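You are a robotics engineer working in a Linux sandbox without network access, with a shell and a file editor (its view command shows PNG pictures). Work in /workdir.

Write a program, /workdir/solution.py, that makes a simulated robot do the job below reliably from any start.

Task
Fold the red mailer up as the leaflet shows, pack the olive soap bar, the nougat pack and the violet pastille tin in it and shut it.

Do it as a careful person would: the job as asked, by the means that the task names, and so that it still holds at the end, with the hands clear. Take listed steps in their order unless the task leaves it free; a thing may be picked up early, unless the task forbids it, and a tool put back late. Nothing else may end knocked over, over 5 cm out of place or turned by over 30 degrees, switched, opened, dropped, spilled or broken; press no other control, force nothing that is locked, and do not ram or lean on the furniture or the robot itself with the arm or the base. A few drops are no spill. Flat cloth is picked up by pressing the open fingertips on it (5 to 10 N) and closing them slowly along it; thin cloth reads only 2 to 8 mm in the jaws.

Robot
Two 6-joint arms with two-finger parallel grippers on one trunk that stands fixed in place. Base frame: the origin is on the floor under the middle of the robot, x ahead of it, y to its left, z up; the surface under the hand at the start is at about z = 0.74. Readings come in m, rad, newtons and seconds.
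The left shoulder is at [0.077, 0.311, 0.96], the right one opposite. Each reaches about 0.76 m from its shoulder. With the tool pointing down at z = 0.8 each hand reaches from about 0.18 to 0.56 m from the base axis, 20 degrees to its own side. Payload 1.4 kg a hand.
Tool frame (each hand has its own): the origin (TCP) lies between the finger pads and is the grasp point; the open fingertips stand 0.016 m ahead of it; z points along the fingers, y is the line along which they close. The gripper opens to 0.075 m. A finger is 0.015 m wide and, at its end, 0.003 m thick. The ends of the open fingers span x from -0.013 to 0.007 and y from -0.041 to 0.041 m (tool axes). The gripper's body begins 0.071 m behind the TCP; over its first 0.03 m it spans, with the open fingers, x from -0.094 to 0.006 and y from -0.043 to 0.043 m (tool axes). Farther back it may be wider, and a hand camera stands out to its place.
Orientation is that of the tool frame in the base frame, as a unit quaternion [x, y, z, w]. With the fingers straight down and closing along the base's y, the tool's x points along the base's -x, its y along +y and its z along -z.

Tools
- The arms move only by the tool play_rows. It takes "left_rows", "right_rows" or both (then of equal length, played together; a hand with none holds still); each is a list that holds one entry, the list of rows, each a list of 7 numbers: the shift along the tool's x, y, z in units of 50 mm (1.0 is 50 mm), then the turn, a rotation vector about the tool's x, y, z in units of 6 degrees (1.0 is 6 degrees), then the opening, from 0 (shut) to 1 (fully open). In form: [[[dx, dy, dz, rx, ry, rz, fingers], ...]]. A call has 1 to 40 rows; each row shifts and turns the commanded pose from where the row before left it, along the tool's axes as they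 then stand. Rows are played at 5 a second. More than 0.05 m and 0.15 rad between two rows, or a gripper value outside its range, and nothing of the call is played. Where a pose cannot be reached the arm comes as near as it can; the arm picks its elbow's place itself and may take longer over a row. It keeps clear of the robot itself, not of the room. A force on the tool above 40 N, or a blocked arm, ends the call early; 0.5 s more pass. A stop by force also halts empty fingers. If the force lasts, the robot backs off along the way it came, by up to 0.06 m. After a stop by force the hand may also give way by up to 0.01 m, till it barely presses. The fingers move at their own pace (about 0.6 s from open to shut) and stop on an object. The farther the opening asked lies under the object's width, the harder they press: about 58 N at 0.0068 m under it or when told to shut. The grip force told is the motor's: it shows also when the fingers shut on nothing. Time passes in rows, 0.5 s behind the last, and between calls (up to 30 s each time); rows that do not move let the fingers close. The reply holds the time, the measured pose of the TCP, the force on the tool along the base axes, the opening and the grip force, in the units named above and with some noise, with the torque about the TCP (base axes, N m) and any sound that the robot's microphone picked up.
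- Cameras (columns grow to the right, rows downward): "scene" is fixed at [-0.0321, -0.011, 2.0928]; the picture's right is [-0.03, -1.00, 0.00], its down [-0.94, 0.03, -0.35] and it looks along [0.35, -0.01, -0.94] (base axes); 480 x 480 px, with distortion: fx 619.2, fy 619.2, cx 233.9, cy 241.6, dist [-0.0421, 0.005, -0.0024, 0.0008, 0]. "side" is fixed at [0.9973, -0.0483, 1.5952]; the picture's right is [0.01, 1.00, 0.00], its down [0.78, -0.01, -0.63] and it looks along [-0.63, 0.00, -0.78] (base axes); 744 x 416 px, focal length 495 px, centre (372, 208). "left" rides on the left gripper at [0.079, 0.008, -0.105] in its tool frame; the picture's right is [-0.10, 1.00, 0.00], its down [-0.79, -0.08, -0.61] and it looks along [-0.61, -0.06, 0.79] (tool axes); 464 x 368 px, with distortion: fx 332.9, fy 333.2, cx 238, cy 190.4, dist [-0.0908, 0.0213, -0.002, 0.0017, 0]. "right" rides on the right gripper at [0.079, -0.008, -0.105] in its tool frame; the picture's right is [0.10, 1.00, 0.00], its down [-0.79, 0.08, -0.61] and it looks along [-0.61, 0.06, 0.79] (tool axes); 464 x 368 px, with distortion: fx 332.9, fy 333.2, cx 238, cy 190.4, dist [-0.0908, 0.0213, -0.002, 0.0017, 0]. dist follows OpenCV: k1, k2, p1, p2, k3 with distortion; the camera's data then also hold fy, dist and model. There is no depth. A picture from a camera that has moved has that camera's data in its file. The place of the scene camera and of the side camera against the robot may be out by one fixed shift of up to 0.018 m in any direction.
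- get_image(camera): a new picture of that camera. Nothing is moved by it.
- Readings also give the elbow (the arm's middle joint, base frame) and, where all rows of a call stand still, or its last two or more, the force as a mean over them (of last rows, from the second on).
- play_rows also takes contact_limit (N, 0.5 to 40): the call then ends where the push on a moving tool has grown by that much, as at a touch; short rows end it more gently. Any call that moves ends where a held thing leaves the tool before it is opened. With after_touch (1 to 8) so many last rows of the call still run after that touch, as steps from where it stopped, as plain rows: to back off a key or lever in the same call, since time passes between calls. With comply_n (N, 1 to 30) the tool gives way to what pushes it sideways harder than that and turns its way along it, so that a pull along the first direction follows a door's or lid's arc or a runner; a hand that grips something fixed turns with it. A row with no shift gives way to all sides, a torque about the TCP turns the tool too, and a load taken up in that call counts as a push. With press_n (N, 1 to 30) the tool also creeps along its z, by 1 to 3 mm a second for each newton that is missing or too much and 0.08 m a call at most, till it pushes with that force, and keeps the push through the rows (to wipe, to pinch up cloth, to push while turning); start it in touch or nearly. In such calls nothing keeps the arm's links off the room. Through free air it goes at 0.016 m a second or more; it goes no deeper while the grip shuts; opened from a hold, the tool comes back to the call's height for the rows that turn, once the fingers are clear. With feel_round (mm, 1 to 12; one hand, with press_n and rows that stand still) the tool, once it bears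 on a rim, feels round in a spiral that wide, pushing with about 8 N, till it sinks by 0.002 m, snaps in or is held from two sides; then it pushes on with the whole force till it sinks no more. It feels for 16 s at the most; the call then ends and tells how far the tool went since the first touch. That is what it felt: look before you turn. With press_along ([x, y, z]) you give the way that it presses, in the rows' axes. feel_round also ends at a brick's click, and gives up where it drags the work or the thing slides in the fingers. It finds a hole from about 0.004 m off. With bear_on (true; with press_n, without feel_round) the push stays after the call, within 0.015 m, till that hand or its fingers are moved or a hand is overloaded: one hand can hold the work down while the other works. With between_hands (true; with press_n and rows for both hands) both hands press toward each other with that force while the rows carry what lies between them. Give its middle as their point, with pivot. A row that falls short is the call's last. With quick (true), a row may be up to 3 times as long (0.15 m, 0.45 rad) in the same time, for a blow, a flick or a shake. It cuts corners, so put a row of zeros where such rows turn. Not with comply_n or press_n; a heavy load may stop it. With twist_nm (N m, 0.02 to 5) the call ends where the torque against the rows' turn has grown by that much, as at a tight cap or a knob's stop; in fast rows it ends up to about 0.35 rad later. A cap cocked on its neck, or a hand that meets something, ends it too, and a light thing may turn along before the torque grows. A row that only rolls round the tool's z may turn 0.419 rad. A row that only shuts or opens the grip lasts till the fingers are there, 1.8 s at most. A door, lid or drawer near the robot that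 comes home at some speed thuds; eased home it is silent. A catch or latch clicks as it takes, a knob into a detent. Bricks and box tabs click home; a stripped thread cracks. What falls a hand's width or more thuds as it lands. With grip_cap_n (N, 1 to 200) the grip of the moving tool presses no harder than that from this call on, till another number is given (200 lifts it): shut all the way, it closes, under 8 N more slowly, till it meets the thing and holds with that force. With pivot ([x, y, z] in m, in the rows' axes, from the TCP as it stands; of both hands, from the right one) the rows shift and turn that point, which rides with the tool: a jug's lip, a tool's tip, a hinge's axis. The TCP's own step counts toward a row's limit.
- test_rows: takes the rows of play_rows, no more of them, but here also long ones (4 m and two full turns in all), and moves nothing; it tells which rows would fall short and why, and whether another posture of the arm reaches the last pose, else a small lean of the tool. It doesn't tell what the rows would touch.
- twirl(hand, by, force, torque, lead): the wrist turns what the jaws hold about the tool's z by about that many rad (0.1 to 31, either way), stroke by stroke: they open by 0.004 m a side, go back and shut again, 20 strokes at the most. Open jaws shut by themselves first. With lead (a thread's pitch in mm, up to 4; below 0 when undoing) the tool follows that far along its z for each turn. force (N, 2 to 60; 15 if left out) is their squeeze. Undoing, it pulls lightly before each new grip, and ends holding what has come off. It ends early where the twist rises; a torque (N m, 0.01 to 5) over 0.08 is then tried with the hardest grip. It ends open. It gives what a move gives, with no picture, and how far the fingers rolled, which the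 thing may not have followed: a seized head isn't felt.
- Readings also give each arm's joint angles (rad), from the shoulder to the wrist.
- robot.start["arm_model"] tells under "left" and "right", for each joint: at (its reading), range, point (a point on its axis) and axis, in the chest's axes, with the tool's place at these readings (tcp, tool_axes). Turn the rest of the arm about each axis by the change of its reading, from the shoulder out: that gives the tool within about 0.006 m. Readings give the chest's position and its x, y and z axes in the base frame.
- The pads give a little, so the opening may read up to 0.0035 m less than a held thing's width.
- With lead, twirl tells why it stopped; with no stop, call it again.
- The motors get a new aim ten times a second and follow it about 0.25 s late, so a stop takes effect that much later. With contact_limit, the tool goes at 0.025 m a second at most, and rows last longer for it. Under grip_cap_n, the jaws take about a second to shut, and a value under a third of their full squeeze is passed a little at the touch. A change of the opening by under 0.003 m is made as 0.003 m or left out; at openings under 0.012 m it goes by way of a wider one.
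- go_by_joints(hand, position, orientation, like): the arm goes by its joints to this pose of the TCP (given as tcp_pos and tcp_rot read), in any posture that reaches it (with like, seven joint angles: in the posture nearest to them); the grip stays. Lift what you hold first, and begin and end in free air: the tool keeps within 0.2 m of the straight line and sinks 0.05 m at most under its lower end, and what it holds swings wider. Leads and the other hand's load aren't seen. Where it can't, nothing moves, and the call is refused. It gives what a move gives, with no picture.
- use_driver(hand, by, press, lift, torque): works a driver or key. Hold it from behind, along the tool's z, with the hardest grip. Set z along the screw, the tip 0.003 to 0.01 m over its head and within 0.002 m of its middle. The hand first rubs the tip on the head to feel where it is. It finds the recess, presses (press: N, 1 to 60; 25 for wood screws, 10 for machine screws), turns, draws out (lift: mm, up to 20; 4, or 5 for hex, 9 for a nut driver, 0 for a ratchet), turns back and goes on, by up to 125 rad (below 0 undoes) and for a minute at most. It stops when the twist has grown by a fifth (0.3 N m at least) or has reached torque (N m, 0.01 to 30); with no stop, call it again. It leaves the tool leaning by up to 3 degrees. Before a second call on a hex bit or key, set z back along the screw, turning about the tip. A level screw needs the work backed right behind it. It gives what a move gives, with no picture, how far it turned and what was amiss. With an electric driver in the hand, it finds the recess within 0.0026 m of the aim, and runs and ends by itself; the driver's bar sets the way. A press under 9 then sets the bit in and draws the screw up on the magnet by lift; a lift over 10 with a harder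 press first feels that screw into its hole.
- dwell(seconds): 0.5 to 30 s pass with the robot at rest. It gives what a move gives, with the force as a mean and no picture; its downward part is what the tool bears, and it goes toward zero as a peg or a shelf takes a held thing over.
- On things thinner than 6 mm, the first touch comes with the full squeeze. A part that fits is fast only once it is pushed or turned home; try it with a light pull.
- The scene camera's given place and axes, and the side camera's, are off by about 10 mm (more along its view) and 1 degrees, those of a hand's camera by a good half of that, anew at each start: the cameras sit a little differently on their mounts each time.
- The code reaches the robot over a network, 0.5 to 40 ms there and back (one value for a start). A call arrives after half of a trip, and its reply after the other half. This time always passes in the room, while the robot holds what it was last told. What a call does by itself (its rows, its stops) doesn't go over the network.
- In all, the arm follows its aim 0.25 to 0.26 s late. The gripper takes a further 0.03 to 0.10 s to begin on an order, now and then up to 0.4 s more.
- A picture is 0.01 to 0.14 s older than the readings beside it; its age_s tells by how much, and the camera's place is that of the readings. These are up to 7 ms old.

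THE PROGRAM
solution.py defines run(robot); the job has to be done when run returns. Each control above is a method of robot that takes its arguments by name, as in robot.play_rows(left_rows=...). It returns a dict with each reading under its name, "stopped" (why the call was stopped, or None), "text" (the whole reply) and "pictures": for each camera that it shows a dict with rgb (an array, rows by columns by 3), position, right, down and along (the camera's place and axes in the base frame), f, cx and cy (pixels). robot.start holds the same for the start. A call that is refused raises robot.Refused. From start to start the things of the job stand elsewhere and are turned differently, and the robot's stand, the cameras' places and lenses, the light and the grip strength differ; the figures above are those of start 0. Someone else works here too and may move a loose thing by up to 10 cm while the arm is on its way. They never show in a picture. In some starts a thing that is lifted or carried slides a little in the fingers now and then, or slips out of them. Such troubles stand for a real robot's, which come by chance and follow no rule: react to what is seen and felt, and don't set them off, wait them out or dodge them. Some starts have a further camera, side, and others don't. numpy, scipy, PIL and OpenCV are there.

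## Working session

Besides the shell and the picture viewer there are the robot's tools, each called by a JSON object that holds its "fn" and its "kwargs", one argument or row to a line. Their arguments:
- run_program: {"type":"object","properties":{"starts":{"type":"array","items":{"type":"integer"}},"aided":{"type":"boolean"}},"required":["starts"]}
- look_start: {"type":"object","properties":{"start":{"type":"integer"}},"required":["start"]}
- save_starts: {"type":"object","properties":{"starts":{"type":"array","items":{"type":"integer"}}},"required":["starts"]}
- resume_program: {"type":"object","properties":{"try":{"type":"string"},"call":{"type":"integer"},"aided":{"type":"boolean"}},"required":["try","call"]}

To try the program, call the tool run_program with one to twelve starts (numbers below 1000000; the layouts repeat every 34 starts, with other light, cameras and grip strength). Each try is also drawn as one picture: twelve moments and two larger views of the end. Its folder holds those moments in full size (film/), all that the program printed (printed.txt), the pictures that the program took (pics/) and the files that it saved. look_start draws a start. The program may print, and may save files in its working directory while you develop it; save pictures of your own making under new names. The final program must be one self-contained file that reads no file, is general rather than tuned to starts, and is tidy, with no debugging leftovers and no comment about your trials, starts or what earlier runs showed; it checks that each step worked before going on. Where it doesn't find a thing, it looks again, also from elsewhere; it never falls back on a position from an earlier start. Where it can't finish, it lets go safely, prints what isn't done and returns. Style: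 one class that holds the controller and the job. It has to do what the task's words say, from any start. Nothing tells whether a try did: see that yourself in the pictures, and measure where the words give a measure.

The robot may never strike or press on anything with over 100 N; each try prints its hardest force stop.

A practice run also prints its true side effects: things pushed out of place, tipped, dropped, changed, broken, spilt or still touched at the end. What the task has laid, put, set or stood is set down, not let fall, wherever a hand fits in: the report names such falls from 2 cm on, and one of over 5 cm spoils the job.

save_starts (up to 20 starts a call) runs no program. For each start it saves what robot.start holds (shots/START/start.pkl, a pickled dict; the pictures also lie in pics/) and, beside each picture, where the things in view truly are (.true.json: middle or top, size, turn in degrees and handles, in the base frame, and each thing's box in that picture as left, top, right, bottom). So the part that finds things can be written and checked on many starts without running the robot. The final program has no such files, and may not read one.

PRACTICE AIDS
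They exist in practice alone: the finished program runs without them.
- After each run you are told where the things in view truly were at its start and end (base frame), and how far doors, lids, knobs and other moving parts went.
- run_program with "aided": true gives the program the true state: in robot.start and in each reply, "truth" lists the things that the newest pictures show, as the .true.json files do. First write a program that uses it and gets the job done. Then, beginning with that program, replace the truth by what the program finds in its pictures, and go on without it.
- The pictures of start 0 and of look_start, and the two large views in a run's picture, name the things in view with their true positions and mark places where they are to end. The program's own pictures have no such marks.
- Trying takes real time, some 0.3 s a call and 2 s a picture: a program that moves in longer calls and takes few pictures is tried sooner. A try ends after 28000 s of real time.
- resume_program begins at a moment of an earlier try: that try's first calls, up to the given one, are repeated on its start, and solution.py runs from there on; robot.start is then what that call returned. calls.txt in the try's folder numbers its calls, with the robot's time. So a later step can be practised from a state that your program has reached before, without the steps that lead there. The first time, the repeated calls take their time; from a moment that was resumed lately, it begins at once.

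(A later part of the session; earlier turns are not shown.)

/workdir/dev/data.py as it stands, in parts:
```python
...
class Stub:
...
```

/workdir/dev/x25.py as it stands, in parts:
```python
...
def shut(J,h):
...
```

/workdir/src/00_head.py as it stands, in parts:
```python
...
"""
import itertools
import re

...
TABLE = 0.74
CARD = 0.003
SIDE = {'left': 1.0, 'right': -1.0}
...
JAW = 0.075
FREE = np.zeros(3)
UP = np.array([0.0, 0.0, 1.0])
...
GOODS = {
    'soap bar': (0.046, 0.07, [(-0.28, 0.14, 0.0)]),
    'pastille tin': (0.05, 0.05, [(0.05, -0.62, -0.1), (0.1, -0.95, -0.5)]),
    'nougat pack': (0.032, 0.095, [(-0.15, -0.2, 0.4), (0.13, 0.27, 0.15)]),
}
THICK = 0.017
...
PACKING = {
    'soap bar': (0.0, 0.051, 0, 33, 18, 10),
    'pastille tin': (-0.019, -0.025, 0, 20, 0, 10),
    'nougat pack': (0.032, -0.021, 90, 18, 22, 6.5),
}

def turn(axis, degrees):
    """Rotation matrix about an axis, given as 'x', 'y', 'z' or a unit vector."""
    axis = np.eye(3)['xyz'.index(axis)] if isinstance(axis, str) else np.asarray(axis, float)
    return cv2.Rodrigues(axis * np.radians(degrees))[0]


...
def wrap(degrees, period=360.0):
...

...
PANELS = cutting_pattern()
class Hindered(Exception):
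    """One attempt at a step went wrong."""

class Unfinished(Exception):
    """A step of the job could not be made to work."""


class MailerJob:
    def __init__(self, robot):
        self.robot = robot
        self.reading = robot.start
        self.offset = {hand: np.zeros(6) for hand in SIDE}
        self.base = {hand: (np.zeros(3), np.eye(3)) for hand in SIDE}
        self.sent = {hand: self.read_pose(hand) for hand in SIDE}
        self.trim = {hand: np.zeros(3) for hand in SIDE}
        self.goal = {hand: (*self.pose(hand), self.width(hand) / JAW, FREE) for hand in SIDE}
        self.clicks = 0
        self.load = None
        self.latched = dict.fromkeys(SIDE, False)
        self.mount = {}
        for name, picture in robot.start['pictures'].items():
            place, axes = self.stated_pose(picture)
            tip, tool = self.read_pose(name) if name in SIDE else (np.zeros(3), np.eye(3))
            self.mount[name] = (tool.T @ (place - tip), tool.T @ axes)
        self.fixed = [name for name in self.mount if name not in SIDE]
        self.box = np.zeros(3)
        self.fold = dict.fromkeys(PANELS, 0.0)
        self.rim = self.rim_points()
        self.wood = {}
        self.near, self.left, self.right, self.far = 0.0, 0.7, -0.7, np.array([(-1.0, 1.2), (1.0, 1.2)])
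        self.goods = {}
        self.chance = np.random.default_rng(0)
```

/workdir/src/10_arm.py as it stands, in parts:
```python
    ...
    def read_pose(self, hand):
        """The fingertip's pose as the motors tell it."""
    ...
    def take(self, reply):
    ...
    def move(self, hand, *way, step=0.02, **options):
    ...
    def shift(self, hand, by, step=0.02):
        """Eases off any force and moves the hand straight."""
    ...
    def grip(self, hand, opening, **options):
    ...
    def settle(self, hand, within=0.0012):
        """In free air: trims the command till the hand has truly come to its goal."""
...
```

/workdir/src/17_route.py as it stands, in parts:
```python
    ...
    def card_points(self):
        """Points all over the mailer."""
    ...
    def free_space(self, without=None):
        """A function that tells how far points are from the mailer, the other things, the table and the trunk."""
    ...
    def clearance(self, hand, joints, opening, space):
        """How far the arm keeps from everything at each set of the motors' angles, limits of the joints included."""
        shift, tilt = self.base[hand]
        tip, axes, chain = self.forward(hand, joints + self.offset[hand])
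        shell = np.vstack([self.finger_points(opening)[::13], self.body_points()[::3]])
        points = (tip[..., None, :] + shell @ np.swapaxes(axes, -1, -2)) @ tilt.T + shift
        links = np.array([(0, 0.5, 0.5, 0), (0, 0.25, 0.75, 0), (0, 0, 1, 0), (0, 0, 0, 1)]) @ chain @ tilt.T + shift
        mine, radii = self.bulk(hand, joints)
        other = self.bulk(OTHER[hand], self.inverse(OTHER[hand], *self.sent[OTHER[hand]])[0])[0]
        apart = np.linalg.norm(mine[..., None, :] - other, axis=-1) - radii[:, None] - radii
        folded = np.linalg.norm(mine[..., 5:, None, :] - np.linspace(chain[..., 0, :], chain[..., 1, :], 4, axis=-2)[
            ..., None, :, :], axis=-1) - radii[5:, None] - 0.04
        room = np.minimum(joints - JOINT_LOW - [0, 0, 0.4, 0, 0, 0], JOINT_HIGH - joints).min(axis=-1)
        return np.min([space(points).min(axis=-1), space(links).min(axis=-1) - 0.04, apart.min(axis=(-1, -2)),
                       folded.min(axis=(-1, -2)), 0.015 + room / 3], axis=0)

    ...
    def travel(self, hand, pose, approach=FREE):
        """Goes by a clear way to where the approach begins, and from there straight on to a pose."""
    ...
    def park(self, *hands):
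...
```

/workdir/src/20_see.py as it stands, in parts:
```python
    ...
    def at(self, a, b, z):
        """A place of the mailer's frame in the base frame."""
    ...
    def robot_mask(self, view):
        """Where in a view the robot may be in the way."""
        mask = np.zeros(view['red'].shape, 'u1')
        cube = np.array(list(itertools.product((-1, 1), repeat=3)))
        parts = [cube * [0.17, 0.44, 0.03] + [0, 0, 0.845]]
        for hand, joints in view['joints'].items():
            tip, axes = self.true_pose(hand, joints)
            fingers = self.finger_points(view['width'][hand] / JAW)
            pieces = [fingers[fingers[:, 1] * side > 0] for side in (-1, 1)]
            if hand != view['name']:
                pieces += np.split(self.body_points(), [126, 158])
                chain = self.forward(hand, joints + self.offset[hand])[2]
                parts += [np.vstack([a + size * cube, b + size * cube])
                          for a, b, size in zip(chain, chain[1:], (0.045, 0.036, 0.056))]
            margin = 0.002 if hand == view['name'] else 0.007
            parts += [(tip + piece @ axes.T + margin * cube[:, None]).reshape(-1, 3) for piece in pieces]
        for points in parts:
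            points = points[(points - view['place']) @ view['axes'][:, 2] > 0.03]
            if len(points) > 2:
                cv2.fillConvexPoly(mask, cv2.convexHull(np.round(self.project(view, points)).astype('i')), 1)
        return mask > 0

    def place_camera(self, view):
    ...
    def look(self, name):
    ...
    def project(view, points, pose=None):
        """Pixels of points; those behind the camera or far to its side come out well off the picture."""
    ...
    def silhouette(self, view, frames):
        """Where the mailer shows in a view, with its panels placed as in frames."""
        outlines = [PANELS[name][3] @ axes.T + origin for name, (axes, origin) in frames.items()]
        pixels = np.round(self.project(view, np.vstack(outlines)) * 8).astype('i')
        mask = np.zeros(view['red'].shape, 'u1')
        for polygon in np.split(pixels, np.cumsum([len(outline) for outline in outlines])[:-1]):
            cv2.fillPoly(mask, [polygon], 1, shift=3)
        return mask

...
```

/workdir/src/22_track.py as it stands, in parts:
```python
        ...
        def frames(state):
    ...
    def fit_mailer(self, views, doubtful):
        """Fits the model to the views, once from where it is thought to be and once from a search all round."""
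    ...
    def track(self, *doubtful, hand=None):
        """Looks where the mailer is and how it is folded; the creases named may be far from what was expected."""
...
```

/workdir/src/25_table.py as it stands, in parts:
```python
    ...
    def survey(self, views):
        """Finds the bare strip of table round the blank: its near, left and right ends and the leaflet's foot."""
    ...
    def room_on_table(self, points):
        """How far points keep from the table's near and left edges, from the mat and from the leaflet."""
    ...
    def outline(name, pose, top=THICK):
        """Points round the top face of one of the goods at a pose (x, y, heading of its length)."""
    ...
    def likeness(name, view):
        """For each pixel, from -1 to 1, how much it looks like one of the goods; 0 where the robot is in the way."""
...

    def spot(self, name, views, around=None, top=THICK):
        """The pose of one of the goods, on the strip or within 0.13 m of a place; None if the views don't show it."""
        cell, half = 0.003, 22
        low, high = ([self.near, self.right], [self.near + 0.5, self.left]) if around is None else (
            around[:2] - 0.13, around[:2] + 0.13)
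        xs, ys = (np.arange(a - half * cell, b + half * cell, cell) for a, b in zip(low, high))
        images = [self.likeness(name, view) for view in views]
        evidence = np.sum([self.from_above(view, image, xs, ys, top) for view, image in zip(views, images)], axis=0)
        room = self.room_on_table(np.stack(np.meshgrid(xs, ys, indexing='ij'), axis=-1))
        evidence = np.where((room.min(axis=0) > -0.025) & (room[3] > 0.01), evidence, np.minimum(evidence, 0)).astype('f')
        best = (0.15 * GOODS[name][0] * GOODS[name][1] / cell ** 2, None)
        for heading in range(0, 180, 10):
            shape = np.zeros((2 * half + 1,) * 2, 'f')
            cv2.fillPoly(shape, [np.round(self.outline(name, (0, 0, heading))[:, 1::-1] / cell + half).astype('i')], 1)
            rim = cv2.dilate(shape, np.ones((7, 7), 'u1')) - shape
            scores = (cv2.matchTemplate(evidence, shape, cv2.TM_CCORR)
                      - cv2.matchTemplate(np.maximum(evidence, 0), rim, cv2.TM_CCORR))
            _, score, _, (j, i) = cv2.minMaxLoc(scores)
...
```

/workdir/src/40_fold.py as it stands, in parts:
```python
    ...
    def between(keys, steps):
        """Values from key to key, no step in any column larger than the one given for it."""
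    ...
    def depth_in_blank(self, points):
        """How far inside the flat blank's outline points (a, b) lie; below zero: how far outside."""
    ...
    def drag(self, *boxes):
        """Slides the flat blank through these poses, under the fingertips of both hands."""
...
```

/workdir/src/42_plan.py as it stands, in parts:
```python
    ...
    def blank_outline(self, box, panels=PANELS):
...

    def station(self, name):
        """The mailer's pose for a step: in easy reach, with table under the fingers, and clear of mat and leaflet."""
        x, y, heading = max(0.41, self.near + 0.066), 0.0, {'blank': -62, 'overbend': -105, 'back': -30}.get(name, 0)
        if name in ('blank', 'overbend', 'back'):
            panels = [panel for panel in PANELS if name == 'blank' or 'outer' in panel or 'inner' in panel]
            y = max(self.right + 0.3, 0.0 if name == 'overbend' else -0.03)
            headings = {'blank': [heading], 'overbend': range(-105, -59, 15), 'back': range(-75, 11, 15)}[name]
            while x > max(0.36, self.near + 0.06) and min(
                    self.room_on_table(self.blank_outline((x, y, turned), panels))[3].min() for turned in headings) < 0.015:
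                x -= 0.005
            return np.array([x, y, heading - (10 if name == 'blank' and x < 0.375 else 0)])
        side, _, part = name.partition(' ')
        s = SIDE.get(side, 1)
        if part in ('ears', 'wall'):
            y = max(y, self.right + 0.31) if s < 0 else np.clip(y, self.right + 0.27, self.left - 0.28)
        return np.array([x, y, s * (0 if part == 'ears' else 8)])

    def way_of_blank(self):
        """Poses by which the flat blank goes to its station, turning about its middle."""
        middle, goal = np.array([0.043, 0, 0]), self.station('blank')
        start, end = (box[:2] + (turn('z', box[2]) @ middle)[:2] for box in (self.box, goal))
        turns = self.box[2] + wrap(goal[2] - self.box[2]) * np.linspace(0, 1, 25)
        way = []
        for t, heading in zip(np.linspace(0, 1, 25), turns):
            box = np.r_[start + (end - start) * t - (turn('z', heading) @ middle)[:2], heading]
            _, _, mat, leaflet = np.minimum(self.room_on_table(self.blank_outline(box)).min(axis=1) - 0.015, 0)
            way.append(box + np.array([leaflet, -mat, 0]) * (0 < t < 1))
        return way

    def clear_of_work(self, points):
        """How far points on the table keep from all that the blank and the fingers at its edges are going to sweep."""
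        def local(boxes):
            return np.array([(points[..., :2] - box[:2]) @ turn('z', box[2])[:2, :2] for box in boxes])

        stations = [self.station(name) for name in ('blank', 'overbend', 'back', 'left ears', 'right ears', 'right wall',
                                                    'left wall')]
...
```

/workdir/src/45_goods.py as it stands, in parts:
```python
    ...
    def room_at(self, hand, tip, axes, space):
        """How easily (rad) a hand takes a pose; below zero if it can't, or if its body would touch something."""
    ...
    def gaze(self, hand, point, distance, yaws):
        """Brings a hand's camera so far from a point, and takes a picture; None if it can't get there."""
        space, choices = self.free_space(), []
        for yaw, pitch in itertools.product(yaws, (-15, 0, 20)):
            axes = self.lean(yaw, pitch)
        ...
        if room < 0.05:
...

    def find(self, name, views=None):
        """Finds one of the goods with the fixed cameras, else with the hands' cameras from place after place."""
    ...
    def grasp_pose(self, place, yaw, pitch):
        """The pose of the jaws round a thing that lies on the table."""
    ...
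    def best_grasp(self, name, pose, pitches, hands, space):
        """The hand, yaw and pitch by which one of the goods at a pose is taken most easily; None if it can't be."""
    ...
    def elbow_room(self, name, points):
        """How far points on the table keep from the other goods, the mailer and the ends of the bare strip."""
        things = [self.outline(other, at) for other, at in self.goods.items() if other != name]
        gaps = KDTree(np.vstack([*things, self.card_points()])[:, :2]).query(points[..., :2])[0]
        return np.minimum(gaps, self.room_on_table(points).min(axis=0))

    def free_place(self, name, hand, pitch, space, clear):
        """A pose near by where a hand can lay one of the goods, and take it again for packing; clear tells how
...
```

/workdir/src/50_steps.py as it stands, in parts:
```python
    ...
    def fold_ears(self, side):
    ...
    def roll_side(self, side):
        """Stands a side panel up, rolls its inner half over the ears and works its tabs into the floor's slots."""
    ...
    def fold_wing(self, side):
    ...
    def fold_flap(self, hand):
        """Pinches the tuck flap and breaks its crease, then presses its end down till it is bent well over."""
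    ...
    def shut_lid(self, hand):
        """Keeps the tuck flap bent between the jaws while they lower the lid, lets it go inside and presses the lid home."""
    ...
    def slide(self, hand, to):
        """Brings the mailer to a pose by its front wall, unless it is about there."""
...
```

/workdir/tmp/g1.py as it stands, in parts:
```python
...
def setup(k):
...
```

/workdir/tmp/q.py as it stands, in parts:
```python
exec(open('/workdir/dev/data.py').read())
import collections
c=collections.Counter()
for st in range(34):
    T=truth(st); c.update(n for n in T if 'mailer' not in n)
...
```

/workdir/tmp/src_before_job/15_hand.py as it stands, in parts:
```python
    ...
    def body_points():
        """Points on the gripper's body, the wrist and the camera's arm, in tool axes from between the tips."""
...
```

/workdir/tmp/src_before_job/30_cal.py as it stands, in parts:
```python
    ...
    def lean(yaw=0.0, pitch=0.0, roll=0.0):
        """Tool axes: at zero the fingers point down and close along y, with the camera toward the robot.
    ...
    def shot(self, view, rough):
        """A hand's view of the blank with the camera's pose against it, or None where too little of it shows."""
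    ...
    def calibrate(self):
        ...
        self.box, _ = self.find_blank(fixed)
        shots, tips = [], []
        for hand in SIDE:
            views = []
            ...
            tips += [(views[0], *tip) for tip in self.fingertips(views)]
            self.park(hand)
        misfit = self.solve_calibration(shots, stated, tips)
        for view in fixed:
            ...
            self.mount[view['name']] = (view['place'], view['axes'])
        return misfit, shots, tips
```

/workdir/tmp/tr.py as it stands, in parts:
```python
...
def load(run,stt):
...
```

View /workdir/tmp/m.png

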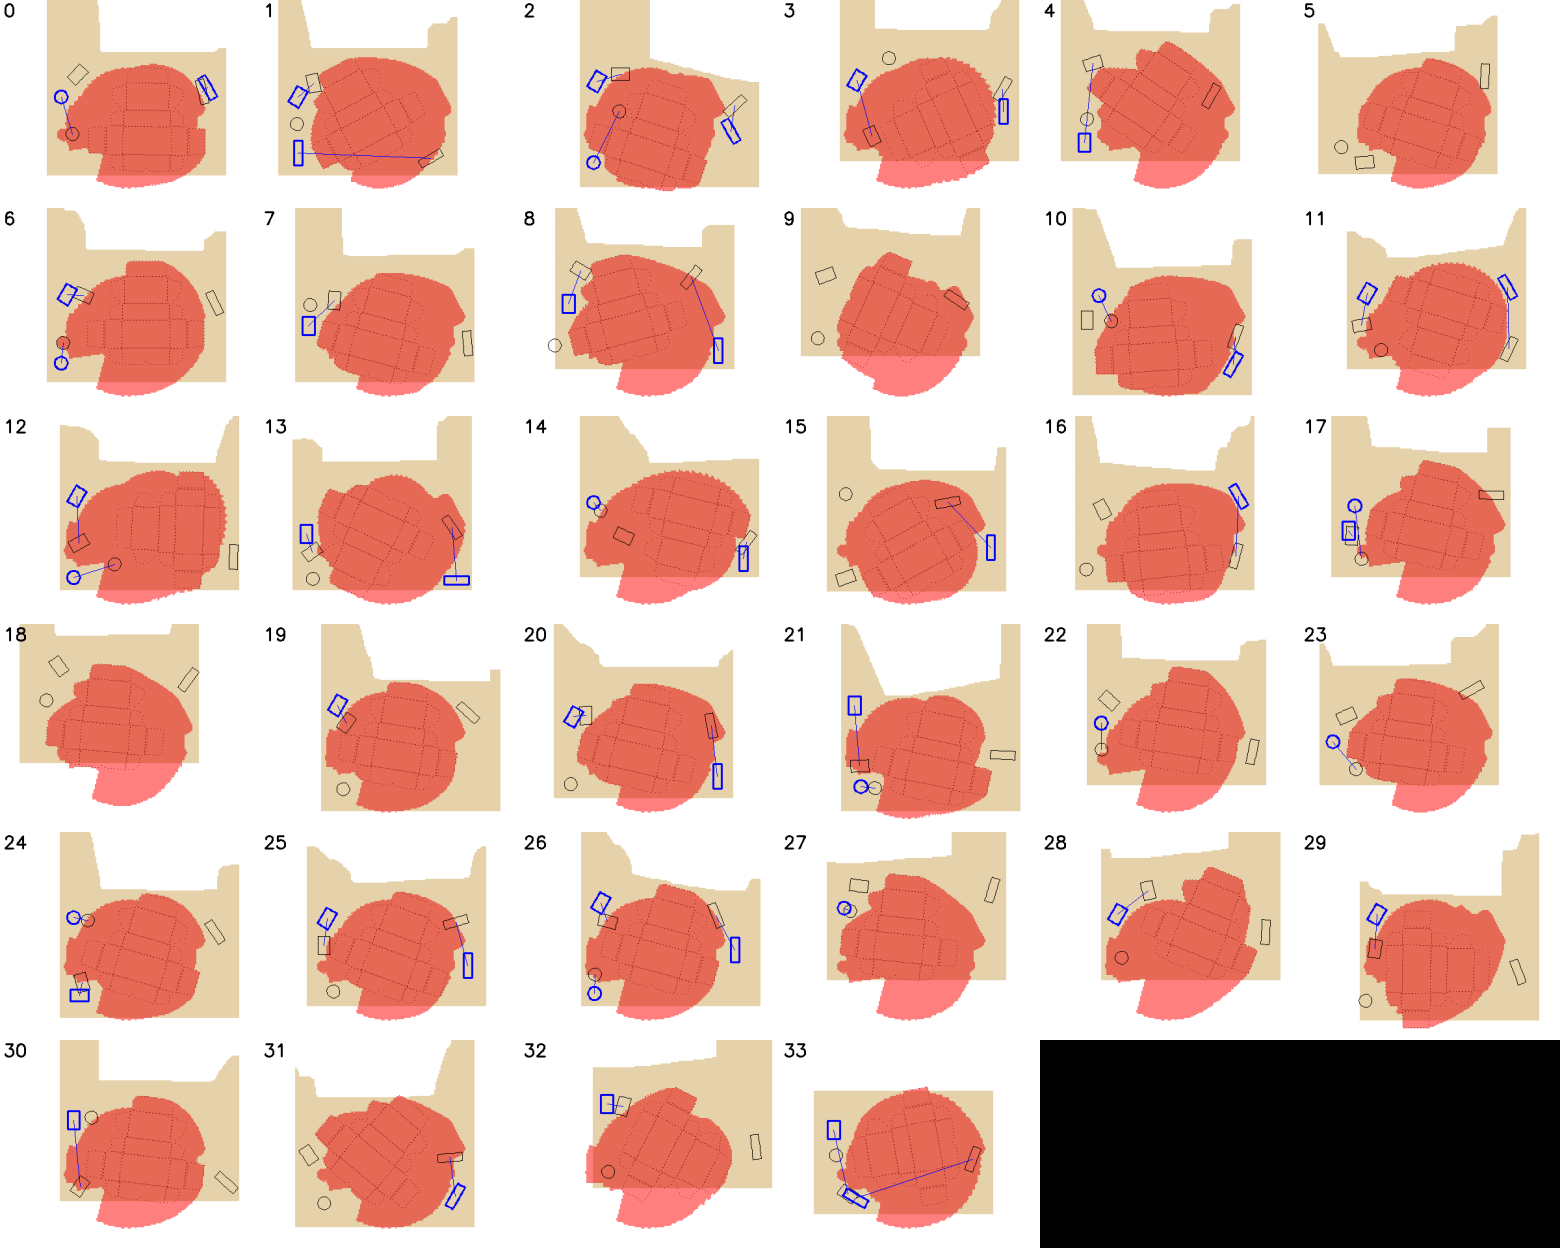

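```bash
cd /workdir; python3 - <<'E'
s=open('src/00_head.py').read()
s=s.replace('''

def turn(axis''','''# Where each step is done, in their order: the mailer's heading, how far left of the bare strip's middle it should be,
# and the range of y in which the arms reach.
STATIONS = {
    'blank': (-62, 0.06, -0.06, 0.1), 'overbend': (-105, 0.06, -0.015, 0.1), 'back': (-30, 0.03, -0.05, 0.07),
    'left ears': (0, 0, -0.08, 0.03), 'right ears': (0, 0, -0.03, 0.08),
    'right wall': (-8, 0, -0.02, 0.08), 'left wall': (8, 0, -0.09, 0.04), 'packing': (0, 0, -0.02, 0.02),
    'left wing': (8, 0, -0.03, 0), 'right wing': (-8, 0, 0, 0.03), 'lid': (6, 0, -0.02, 0.03),
}


def turn(axis''',1)
open('src/00_head.py','w').write(s)
s=open('src/42_plan.py').read()
a=s.index("    def station("); b=s.index("    def way_of_blank"); c=s.index("    def clear_of_work")
s=s[:a]+'''    def station(self, name):
        """The mailer's pose for a step: in easy reach, on the table, and clear of the leaflet."""
        heading, aside, low, high = STATIONS[name]
        x, y = max(0.41, self.near + 0.066), np.clip((self.left + self.right) / 2 + aside, low, high)
        panels = [panel for panel in PANELS if name == 'blank' or 'inner' in panel]
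        headings = {'blank': [heading], 'overbend': range(-105, -59, 15), 'back': range(-75, 1, 15)}.get(name, [])
        while x > max(0.36, self.near + 0.06) and any(
                self.room_on_table(self.blank_outline((x, y, turned), panels))[3].min() < 0.015 for turned in headings):
            x -= 0.005
        return np.array([x, y, heading - (10 if name == 'blank' and x < 0.375 else 0)])

'''+s[b:c]+'''    def clear_of_work(self, points, steps):
        """How far points on the table keep from what the mailer, and the fingers at its edges, sweep in these steps."""
        def local(boxes):
            return np.array([(points[..., :2] - box[:2]) @ turn('z', box[2])[:2, :2] for box in boxes])

        way = self.way_of_blank() if 'blank' in steps else [self.box]
        a, b = np.moveaxis(local(self.between([way[-1], *map(self.station, steps)], [0.02, 0.02, 6])), -1, 0)
        gaps = [np.hypot(np.maximum(np.abs(a) - 0.056, 0), np.maximum(np.abs(b) - 0.226, 0))]
        if 'blank' in steps:
            gaps.append(-self.depth_in_blank(local(way)))
        for step, finger in {'blank': (-0.135, 0.03), 'right wall': (0.008, -0.24), 'left wall': (0.008, 0.24)}.items():
            if step in steps:
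                gaps.append(np.linalg.norm(local([self.station(step)]) - finger, axis=-1) - 0.022)
        return np.vstack(gaps).min(axis=0)
'''
open('src/42_plan.py','w').write(s)
s=open('src/45_goods.py').read()
a=s.index("    def free_place(")
s=s[:a]+'''    def free_place(self, name, grasps, space, now, later):
        """One of the grasps, and a pose in which it can lay one of the goods out of the way of the steps that come now.

        Better still if the pose is out of the way of the later steps too, and if it can be packed from there."""
        places = np.array(list(itertools.product(np.arange(self.near, 0.7, 0.01), np.arange(self.right, self.left, 0.01))))
        places = places[self.elbow_room(name, places) > GOODS[name][0] / 2 + 0.006]
        poses = np.array([(*place, heading) for place in places for heading in range(-80, 81, 20)])
        outlines = np.array([self.outline(name, (0, 0, heading))[::3] for heading in range(-80, 81, 20)])
        outlines = (outlines + np.c_[places, np.zeros(len(places))][:, None, None]).reshape(-1, 8, 3)
        gap = self.elbow_room(name, outlines).min(axis=1) - 0.004
        if now:
            gap = np.minimum(gap, self.clear_of_work(outlines, now).min(axis=1) - 0.008)
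        poses, outlines, gap = poses[gap > 0], outlines[gap > 0], gap[gap > 0]
        cost = -6 * np.minimum(gap, 0.025)
        if later and len(poses):
            cost += 0.3 * (self.clear_of_work(outlines, later).min(axis=1) < 0.012)
        best = (np.inf, None)
        for hand, yaw, pitch in grasps:
            costs = (cost + np.linalg.norm(poses[:, :2] - [0.45, 0.25 * SIDE[hand]], axis=1)
                     + 0.0005 * np.abs(poses[:, 2] + 20 * SIDE[hand]))
            for index in np.argsort(costs)[:1500]:
                pose = poses[index]
                if costs[index] < best[0] and self.room_at(hand, *self.grasp_pose(pose, pose[2], pitch), space) > 0.15:
                    handy = self.room_at(hand, *self.grasp_pose(pose, pose[2], PACKING[name][3]), space) > 0.15
                    best = min(best, (costs[index] + 0.15 * (not handy), ((hand, yaw, pitch), pose)), key=lambda choice: choice[0])
        if best[1] is None:
            raise Hindered(f'there is no free place for the {name}')
        return best[1]
'''
s=s.replace('''        gaps = KDTree(np.vstack([*things, self.card_points()])[:, :2]).query(points[..., :2])[0]
        return np.minimum(gaps, self.room_on_table(points).min(axis=0))
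''','''        things = [np.linspace(outline, outline.mean(axis=0), 3).reshape(-1, 3) for outline in things]
        gaps = [KDTree(np.vstack(part)[:, :2]).query(points[..., :2])[0] - more
                for part, more in ((things + [FREE], 0.02), (self.card_points(), 0.006))]
        return np.vstack([gaps, self.room_on_table(points)]).min(axis=0)
''').replace('"""How far points on the table keep from the other goods, the mailer and the ends of the bare strip."""','"""How far points keep from the ends of the bare strip and, with room for a finger, from mailer and other goods."""')
open('src/45_goods.py','w').write(s)
E
cat > tmp/g2.py <<'E'
__name__='x'
exec(open('/workdir/tmp/g1.py').read())
ST=list(STATIONS)[:7]; tot=0
for k in L:
    J=setup(k); out=[]
    for i,now in ((0,ST[:3]),(3,ST[3:5]),(5,ST[5:6]),(6,ST[6:7])):
        for rep in range(2):
          for n in GOODS:
            g=J.goods[n]
            if J.clear_of_work(J.outline(n,g),now).min()<.003:
                sp=J.free_space(n); G=[b for p in (15,30,42,0) for b in [J.best_grasp(n,g,[p],SIDE,sp)] if b]; tot+=1
                try: gr,J.goods[n]=J.free_place(n,G or [('left' if g[1]>0 else 'right',0,15)],sp,now,ST[i:]); out.append(str(i)+n[0]+('' if G else '!')+('' if gr[0][0]==('r' if n[0]=='n' else 'l') else 'X')+'(%.0f,%.0f)'%tuple(J.goods[n][:2]*100))
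                except Hindered: out.append(str(i)+n[0]+'NONE')
        J.box=J.station(now[-1]); J.fold.update(front=90,back=85)
    print(k,*out,end=' | ')
print(tot)
E
time python3 tmp/g2.py
```

```text
0 3p(45,25) | 1 0s(55,34) 0p(43,36) 3n(51,-21) | 2 0s!(58,19) 0p(27,20) 0n(49,-36) | 3 0s(58,19) 0n(57,-38) | 4 0s!(34,34) 0n(45,-23) 3p(51,34) | 5 0s(51,34) | 6 0s(49,25) 5pX(53,-24) | 7 0s(43,31) | 8 0s(60,30) 0n(47,-26) | 9 0n(45,-23) | 10 0s(56,30) 0p(46,32) 5n(47,-27) | 11 0s(60,23) 0pX(62,-33) | 12 0p(56,20) 3s(29,18) | 13 0s(62,30) 0pX(34,-27) | 14 0sX(67,-39) 0p(58,20) 0n(35,-38) | 15 0n(50,-31) | 16 0s(55,29) 5n(46,-28) | 17 0s(46,31) 0pX(48,-27) | 18 | 19 0s(60,19) | 20 0s(56,29) | 21 3s(55,19) | 22 | 23 0s(56,34) 0pX(45,-23) | 24 0p(57,20) 3s(29,18) | 25 0s(45,26) 0n(45,-31) | 26 0s(60,18) 0n(40,-36) 3pX(52,-22) | 27 0p(38,25) | 28 3p(54,20) | 29 0s(59,19) | 30 0p(56,20) 3s(67,18) | 31 0n(47,-27) | 32 0s(65,15) 3p(61,5) | 33 0s(58,28) 0p(41,30) 0n(36,-28) | 59
real	0m32.881s
user	0m30.948s
sys	0m2.007s
```

```bash
cd /workdir; python3 - <<'E'
s=open('src/45_goods.py').read()
s=s.replace('''(cost + np.linalg.norm(poses[:, :2] - [0.45, 0.25 * SIDE[hand]], axis=1)
                     + 0.0005 * np.abs(poses[:, 2] + 20 * SIDE[hand]))''','''(cost + np.linalg.norm(poses[:, :2] - [0.45, 0.25 * SIDE[hand]], axis=1)
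                     + np.linalg.norm(poses[:, :2] - self.goods[name][:2], axis=1) / 2
                     + 0.0005 * np.abs(poses[:, 2] + 20 * SIDE[hand]))''')
s=s.replace("itertools.product(yaws, (-15, 0, 20))","itertools.product(yaws, (-20, -10, 0, 20))")
s+='''
    def pull_nearer(self, name):
        """Draws one of the goods that can't be taken where it lies toward the robot, by one end, so that it trails."""
        pose, space = self.goods[name], self.free_space(name)
        hand = 'left' if pose[1] > self.box[1] else 'right'
        outward = np.degrees(np.arctan2(pose[1] - 0.3 * SIDE[hand], pose[0] - 0.06))
        choices = []
        for off, way, roll in itertools.product(range(-60, 61, 15), (-1, 1), (30, 42, 54)):
            pull, lengthwise = -0.1 * turn('z', outward + off)[:, 0], turn('z', pose[2])[:, 0]
            tip = [*pose[:2], TABLE + THICK] + lengthwise * np.sign(lengthwise @ pull) * (GOODS[name][1] / 2 - 0.016)
            axes = self.lean(outward + 90 * way, 0, -roll * way)
            gap = self.elbow_room(name, np.linspace(tip + pull / 3, tip + pull, 4)).min()
            room = min(self.room_at(hand, at, axes, space) for at in (tip, tip + 0.03 * UP, tip + pull))
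            choices.append((min(room, 0.3) + 8 * min(gap, 0.03) - abs(off) / 1000 - roll / 2000 - (room < 0), tip, axes, pull))
        score, tip, axes, pull = max(choices, key=lambda choice: choice[0])
        if score < 0:
            raise Hindered(f'the {name} is out of reach')
        self.travel(hand, (tip + 0.015 * UP, axes, 0.0), -0.015 * UP)
        self.settle(hand, 0.003)
        self.move(hand, (tip,), (None, None, None, -3.5 * UP), (tip + pull, None, None, 15 * pull - 3.5 * UP), step=0.008)
        self.shift(hand, 0.04 * UP)
        self.park(hand)
        self.find(name)

    def pick(self, name, hand, yaw, pitch):
        """Takes one of the goods, after a last look at it from close by."""
        width, length, _ = GOODS[name]
        was = self.goods[name]
        tip, axes = self.grasp_pose(was, yaw, pitch)
        self.travel(hand, (tip + axes @ [0.012, 0, -0.06], axes, 1.0))
        pose = self.spot(name, [self.look(hand)], was)
        turned = 0 if pose is None or width == length else wrap(pose[2] - was[2], 180)
        if pose is None or np.linalg.norm(pose[:2] - was[:2]) > 0.025 or abs(turned) > 20:
            raise Hindered(f'the {name} is no longer where it was')
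        self.goods[name] = pose
        tip, axes = self.grasp_pose(pose, yaw + turned, pitch)
        self.move(hand, (tip - 0.03 * axes[:, 2], axes, min(1.0, (width + 0.026) / JAW)))
        self.settle(hand)
        self.move(hand, (tip,), step=0.01)
        self.grip(hand, 0.0, grip_cap_n=PACKING[name][5])
        if abs(self.width(hand) - width) > 0.007:
            raise Hindered(f'the {name} is not in the jaws')
        self.load = (hand, (self.outline(name, self.goods.pop(name), 0.0) - tip) @ axes)
        self.shift(hand, 0.035 * UP)

    def set_down(self, name, hand, tip, axes, down):
        """Carries one of the goods to a pose, coming in along down, sets it down there and lets go."""
        width = GOODS[name][0]
        self.travel(hand, (tip - down, axes, 0.0), -0.01 * UP)
        self.settle(hand)
        if self.width(hand) < width - 0.008:
            raise Hindered(f'the {name} has slipped out')
        self.move(hand, (tip - 0.01 * down / -down[2],), step=0.012)
        self.load = None
        self.move(hand, (tip, None, None, -2 * UP), step=0.005)
        self.move(hand, (None, None, (width + 0.007) / JAW, FREE), (None,))
        self.move(hand, (tip - 1.2 * down,), step=0.012, grip_cap_n=200)

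    def move_aside(self, name, now=(), later=()):
        """Lays one of the goods where it is out of the way of these steps and easy to take."""
        self.find(name)
        space = self.free_space(name)
        grasps = [self.best_grasp(name, self.goods[name], [pitch], SIDE, space) for pitch in (15, 30, 42, 0)]
        if not any(grasps):
            return self.pull_nearer(name)
        (hand, yaw, pitch), pose = self.free_place(name, filter(None, grasps), space, now, later)
        self.pick(name, hand, yaw, pitch)
        self.set_down(name, hand, *self.grasp_pose(pose, pose[2], pitch), -0.035 * UP)
        self.goods[name] = pose
        self.park(hand)
        self.find(name)

    def pack(self, name):
        """Sets one of the goods down in its place in the box, and sees that it lies there."""
        a, b, heading, pitch, tilt, _ = PACKING[name]
        self.slide('left', self.station('packing'))
        self.find(name)
        grasp = self.best_grasp(name, self.goods[name], [pitch], SIDE, self.free_space(name))
        if grasp is None:
            return self.move_aside(name)
        hand = grasp[0]
        self.pick(name, *grasp)
        self.track()
        tilted = turn('z', self.box[2]) @ (turn('y', -tilt) if heading else turn('x', tilt * np.sign(b)))
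        axes = tilted @ self.lean(-SIDE[hand] * heading, pitch)
        height = 0.006 + CARD + 0.01 * np.sin(np.radians(pitch)) + GOODS[name][0] / 2 * np.sin(np.radians(tilt))
        self.set_down(name, hand, self.at(a, b, height) + 0.003 * axes[:, 0] * [1, 1, 0], axes,
                      -0.085 * (UP + tilted[:, 2] * [0.6, 0.6, 0]))
        view = self.gaze(hand, self.at(a, b, 0.02), 0.25, self.box[2] - SIDE[hand] * np.array([0, 20, 45, 70]))
        self.park(hand)
        views = [self.look(camera) for camera in self.fixed]
        self.fit_mailer(views, ())
        pose = self.spot(name, views + [view] * bool(view), self.at(a, b, 0), THICK + CARD)
        if pose is None or (np.abs((pose[:2] - self.box[:2]) @ turn('z', self.box[2])[:2, :2]) > [0.045, 0.075]).any():
            raise Hindered(f'the {name} is not in the box')
        self.packed[name] = pose
'''
open('src/45_goods.py','w').write(s)

s=open('src/25_table.py').read()
s=s.replace('''        images = [self.likeness(name, view) for view in views]
''','''        images = [self.likeness(name, view) for view in views]
        if around is not None:
            images = [image * ~self.screened(view, np.r_[around[:2], TABLE + top]) for view, image in zip(views, images)]
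''').replace('''    def spot(self''','''    def screened(self, view, point):
        """Where in a view the panels are that stand between the camera and a point."""
        return self.silhouette(view, {name: (axes, origin) for name, (axes, origin) in self.frames().items() if name == 'floor'
                                      and point[2] < TABLE or (view['place'] - origin) @ axes[:, 2] * ((point - origin) @ axes[:, 2]) < 0}) > 0

    def spot(self''')
s=s.replace('''if name == 'floor'
                                      and point[2] < TABLE or (view''','''
                                      if (view''').replace("items() \n","items()\n")
open('src/25_table.py','w').write(s)
s=open('src/20_see.py').read()
s=s.replace('''        pixels = np.round(self.project(view, np.vstack(outlines)) * 8).astype('i')
        mask = np.zeros(view['red'].shape, 'u1')
''','''        mask = np.zeros(view['red'].shape, 'u1')
        if not outlines:
            return mask
        pixels = np.round(self.project(view, np.vstack(outlines)) * 8).astype('i')
''')
open('src/20_see.py','w').write(s)
s=open('src/17_route.py').read()
s=s.replace('''self.body_points()[::3]])
''','''self.body_points()[::3]])
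        if self.load and self.load[0] == hand:
            shell = np.vstack([shell, self.load[1][::2]])
''')
open('src/17_route.py','w').write(s)
s=open('src/00_head.py').read().replace("        self.goods = {}\n","        self.goods, self.packed = {}, {}\n").replace("import itertools\n","import collections\nimport itertools\n"); open('src/00_head.py','w').write(s)
s=open('src/22_track.py').read()
s+='''
    def inspect(self, hand, *doubtful):
        """As track, with a close look by one hand at its own side of the mailer; that hand then stands clear."""
        view = self.gaze(hand, self.at(0, 0.1 * SIDE[hand], 0.03), 0.26, self.box[2] - SIDE[hand] * np.array([90, 70, 50, 30]))
        self.park(hand)
        self.fit_mailer([self.look(name) for name in self.fixed] + [view] * bool(view), doubtful)
'''
open('src/22_track.py','w').write(s)
s=open('src/30_cal.py').read()
s=s.replace('''        shots, tips = [], []
        for hand in SIDE:''','''        shots, tips, close = [], [], []
        for hand in SIDE:''').replace('''            self.park(hand)
        misfit = self''','''            close += views
            self.park(hand)
        misfit = self''').replace('''        return misfit, shots, tips
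''','''        if misfit > 3 or any(sum(shot[0]['name'] == hand for shot in shots) < 3 for hand in SIDE):
            self.mount = stated
            raise Hindered('the cameras do not agree on the blank')
        for view in close:
            self.place_camera(view)
        for view in fixed + close:
            view['hidden'] = self.robot_mask(view)
        self.survey(fixed + close)
        self.calibrated = True
''')
open('src/30_cal.py','w').write(s)
s=open('src/00_head.py').read().replace("        self.clicks = 0\n","        self.calibrated = False\n        self.clicks = 0\n"); open('src/00_head.py','w').write(s)
open('src/60_job.py','w').write('''
    # ------------------------------------------------------------------ the job

    def place_blank(self):
        """Drags the flat blank one leg of the way to its station."""
        way = self.way_of_blank()
        self.drag(*[box for box in way[3::3] if abs(box[2] - self.box[2]) < 65])
        self.park(*SIDE)
        self.track()

    def blank_is_placed(self):
        miss = self.station('blank') - self.box
        return np.linalg.norm(miss[:2]) < 0.018 and abs(wrap(miss[2])) < 8

    def next_step(self):
        """The first step that is not done, as far as is seen: what it is, the stations it needs, and how it is done."""
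        fold = self.fold
        if not self.calibrated:
            return 'finding the blank', (), self.calibrate
        if fold['front'] < 60:
            stations = ('blank', 'overbend', 'back')
            if not self.blank_is_placed():
                return 'turning the blank', stations, self.place_blank
            return 'raising the front wall', stations, self.raise_front
        if fold['back'] < 68:
            return 'raising the back wall', ('back',), self.raise_back
        for side in SIDE:
            if fold[f'{side} outer'] < 25 and min(fold[f'{side} front ear'], fold[f'{side} back ear']) < 60:
                return f'folding the {side} ears', (f'{side} ears',), lambda: self.fold_ears(side)
        for side in ('right', 'left'):
            if not self.latched[side]:
                return f'locking the {side} wall', (f'{side} wall',), lambda: self.roll_side(side)
        for name in GOODS:
            if name not in self.packed:
                return f'packing the {name}', (), lambda: self.pack(name)
        if fold['lid'] < 35:
            for side in SIDE:
                if fold[f'{side} wing'] < 65:
                    return f'folding the {side} wing', (), lambda: self.fold_wing(side)
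            if fold['flap'] < 58:
                return 'folding the tuck flap', (), lambda: self.fold_flap('left')
        if fold['back'] + fold['lid'] < 172:
            return 'shutting the lid', (), lambda: self.shut_lid('left')
        return None

    def make_room(self, stations):
        """The step that gets one of the goods out of the way of the work at these stations, if any is in it."""
        order = list(STATIONS)
        later = order[order.index(stations[0]):order.index('packing')]
        for name in GOODS:
            if name not in self.goods:
                return f'finding the {name}', lambda: self.find(name)
        for name, pose in self.goods.items():
            if self.clear_of_work(self.outline(name, pose), stations).min() < 0.002:
                return f'moving the {name} aside', lambda: self.move_aside(name, stations, later)
        return None

    def withdraw(self):
        """Lets go of everything, low down if it is one of the goods, and takes both hands out of the way."""
        self.sent = {hand: self.read_pose(hand) for hand in SIDE}
        self.goal = {hand: (*self.pose(hand), self.goal[hand][2], FREE) for hand in SIDE}
        self.trim = dict.fromkeys(SIDE, FREE)
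        load, self.load = self.load, None
        for hand in SIDE:
            tip, axes, _, _ = self.goal[hand]
            opening = min(self.width(hand) / JAW + 0.25, 1.0)
            ways = [[(None, None, opening), (None,), (None,)], [(tip - 0.05 * axes[:, 2],), (tip - 0.05 * axes[:, 2] + 0.06 * UP,)]]
            if load and load[0] == hand and self.width(hand) > 0.02:
                tip = np.r_[tip[:2], TABLE + 0.012]
                ways = [[(tip,)], ways[0], [(tip + 0.1 * UP,)]]
            for way in ways * (self.free_space()(tip) < 0.07):
                with contextlib.suppress(Hindered, self.robot.Refused):
                    self.move(hand, *way, grip_cap_n=200 if way is ways[-1] else 10)
        for hand in SIDE:
            with contextlib.suppress(Hindered, self.robot.Refused):
                self.park(hand)

    def recover(self):
        """After a mishap: gets clear, and looks at everything anew."""
        self.withdraw()
        if self.calibrated:
            self.fold['floor'] = 0.0
            self.track(*[panel for panel in PANELS if panel != 'floor'])
            self.goods = {}

    def do(self):
        """Takes step after step, each till it is seen to be done, and gives up on one that fails time and again."""
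        attempts = collections.Counter()
        while step := self.next_step():
            what, stations, action = step
            what, action = stations and self.make_room(stations) or (what, action)
            attempts[what] += 1
            if attempts[what] > 8:
                self.withdraw()
                print(f'Not done: {what}, and all that comes after it.')
                return
            try:
                action()
            except (Hindered, self.robot.Refused) as trouble:
                print(f'While {what}: {trouble}')
                self.recover()
        self.park(*SIDE)
        print('The mailer is folded, packed and shut.')


def run(robot):
    MailerJob(robot).do()
''')
s=open('src/00_head.py').read().replace("import collections\n","import collections\nimport contextlib\n").replace('''

class Unfinished(Exception):
    """A step of the job could not be made to work."""
''',''); open('src/00_head.py','w').write(s)
E
grep -n "Unfinished" src/*; sed -n '/def screened/,/def spot/p' src/25_table.py; grep cal runs/065*/log.txt | head
```

```text
    def screened(self, view, point):
        """Where in a view the panels are that stand between the camera and a point."""
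        return self.silhouette(view, {name: (axes, origin) for name, (axes, origin) in self.frames().items()
                                      if (view['place'] - origin) @ axes[:, 2] * ((point - origin) @ axes[:, 2]) < 0}) > 0

    def spot(self, name, views, around=None, top=THICK):
runs/065_start0/log.txt:#30 cal 0.6979 12 4 box [0.3569 -0.0853 -1.011] cpu 13.12
runs/065_start0/log.txt:#33   = cal M [0.36 -0.084 0.741] -1 t0 
runs/065_start0/log.txt:#33 MARK cal
runs/065_start10/log.txt:#30 cal 0.8287 12 4 box [0.3258 0.0447 3.541] cpu 12.79
runs/065_start10/log.txt:#34   = cal M [0.328 0.044 0.741] 4 t0 
runs/065_start10/log.txt:#34 MARK cal
runs/065_start3/log.txt:#30 cal 0.7005 12 4 box [0.457 -0.1896 114.4] cpu 13.15
runs/065_start3/log.txt:#33   = cal M [0.46 -0.189 0.741] 114 t0 
runs/065_start3/log.txt:#33 MARK cal
runs/065_start9/log.txt:#30 cal 0.6876 12 4 box [0.5077 0.1109 -114.1] cpu 11.45
```

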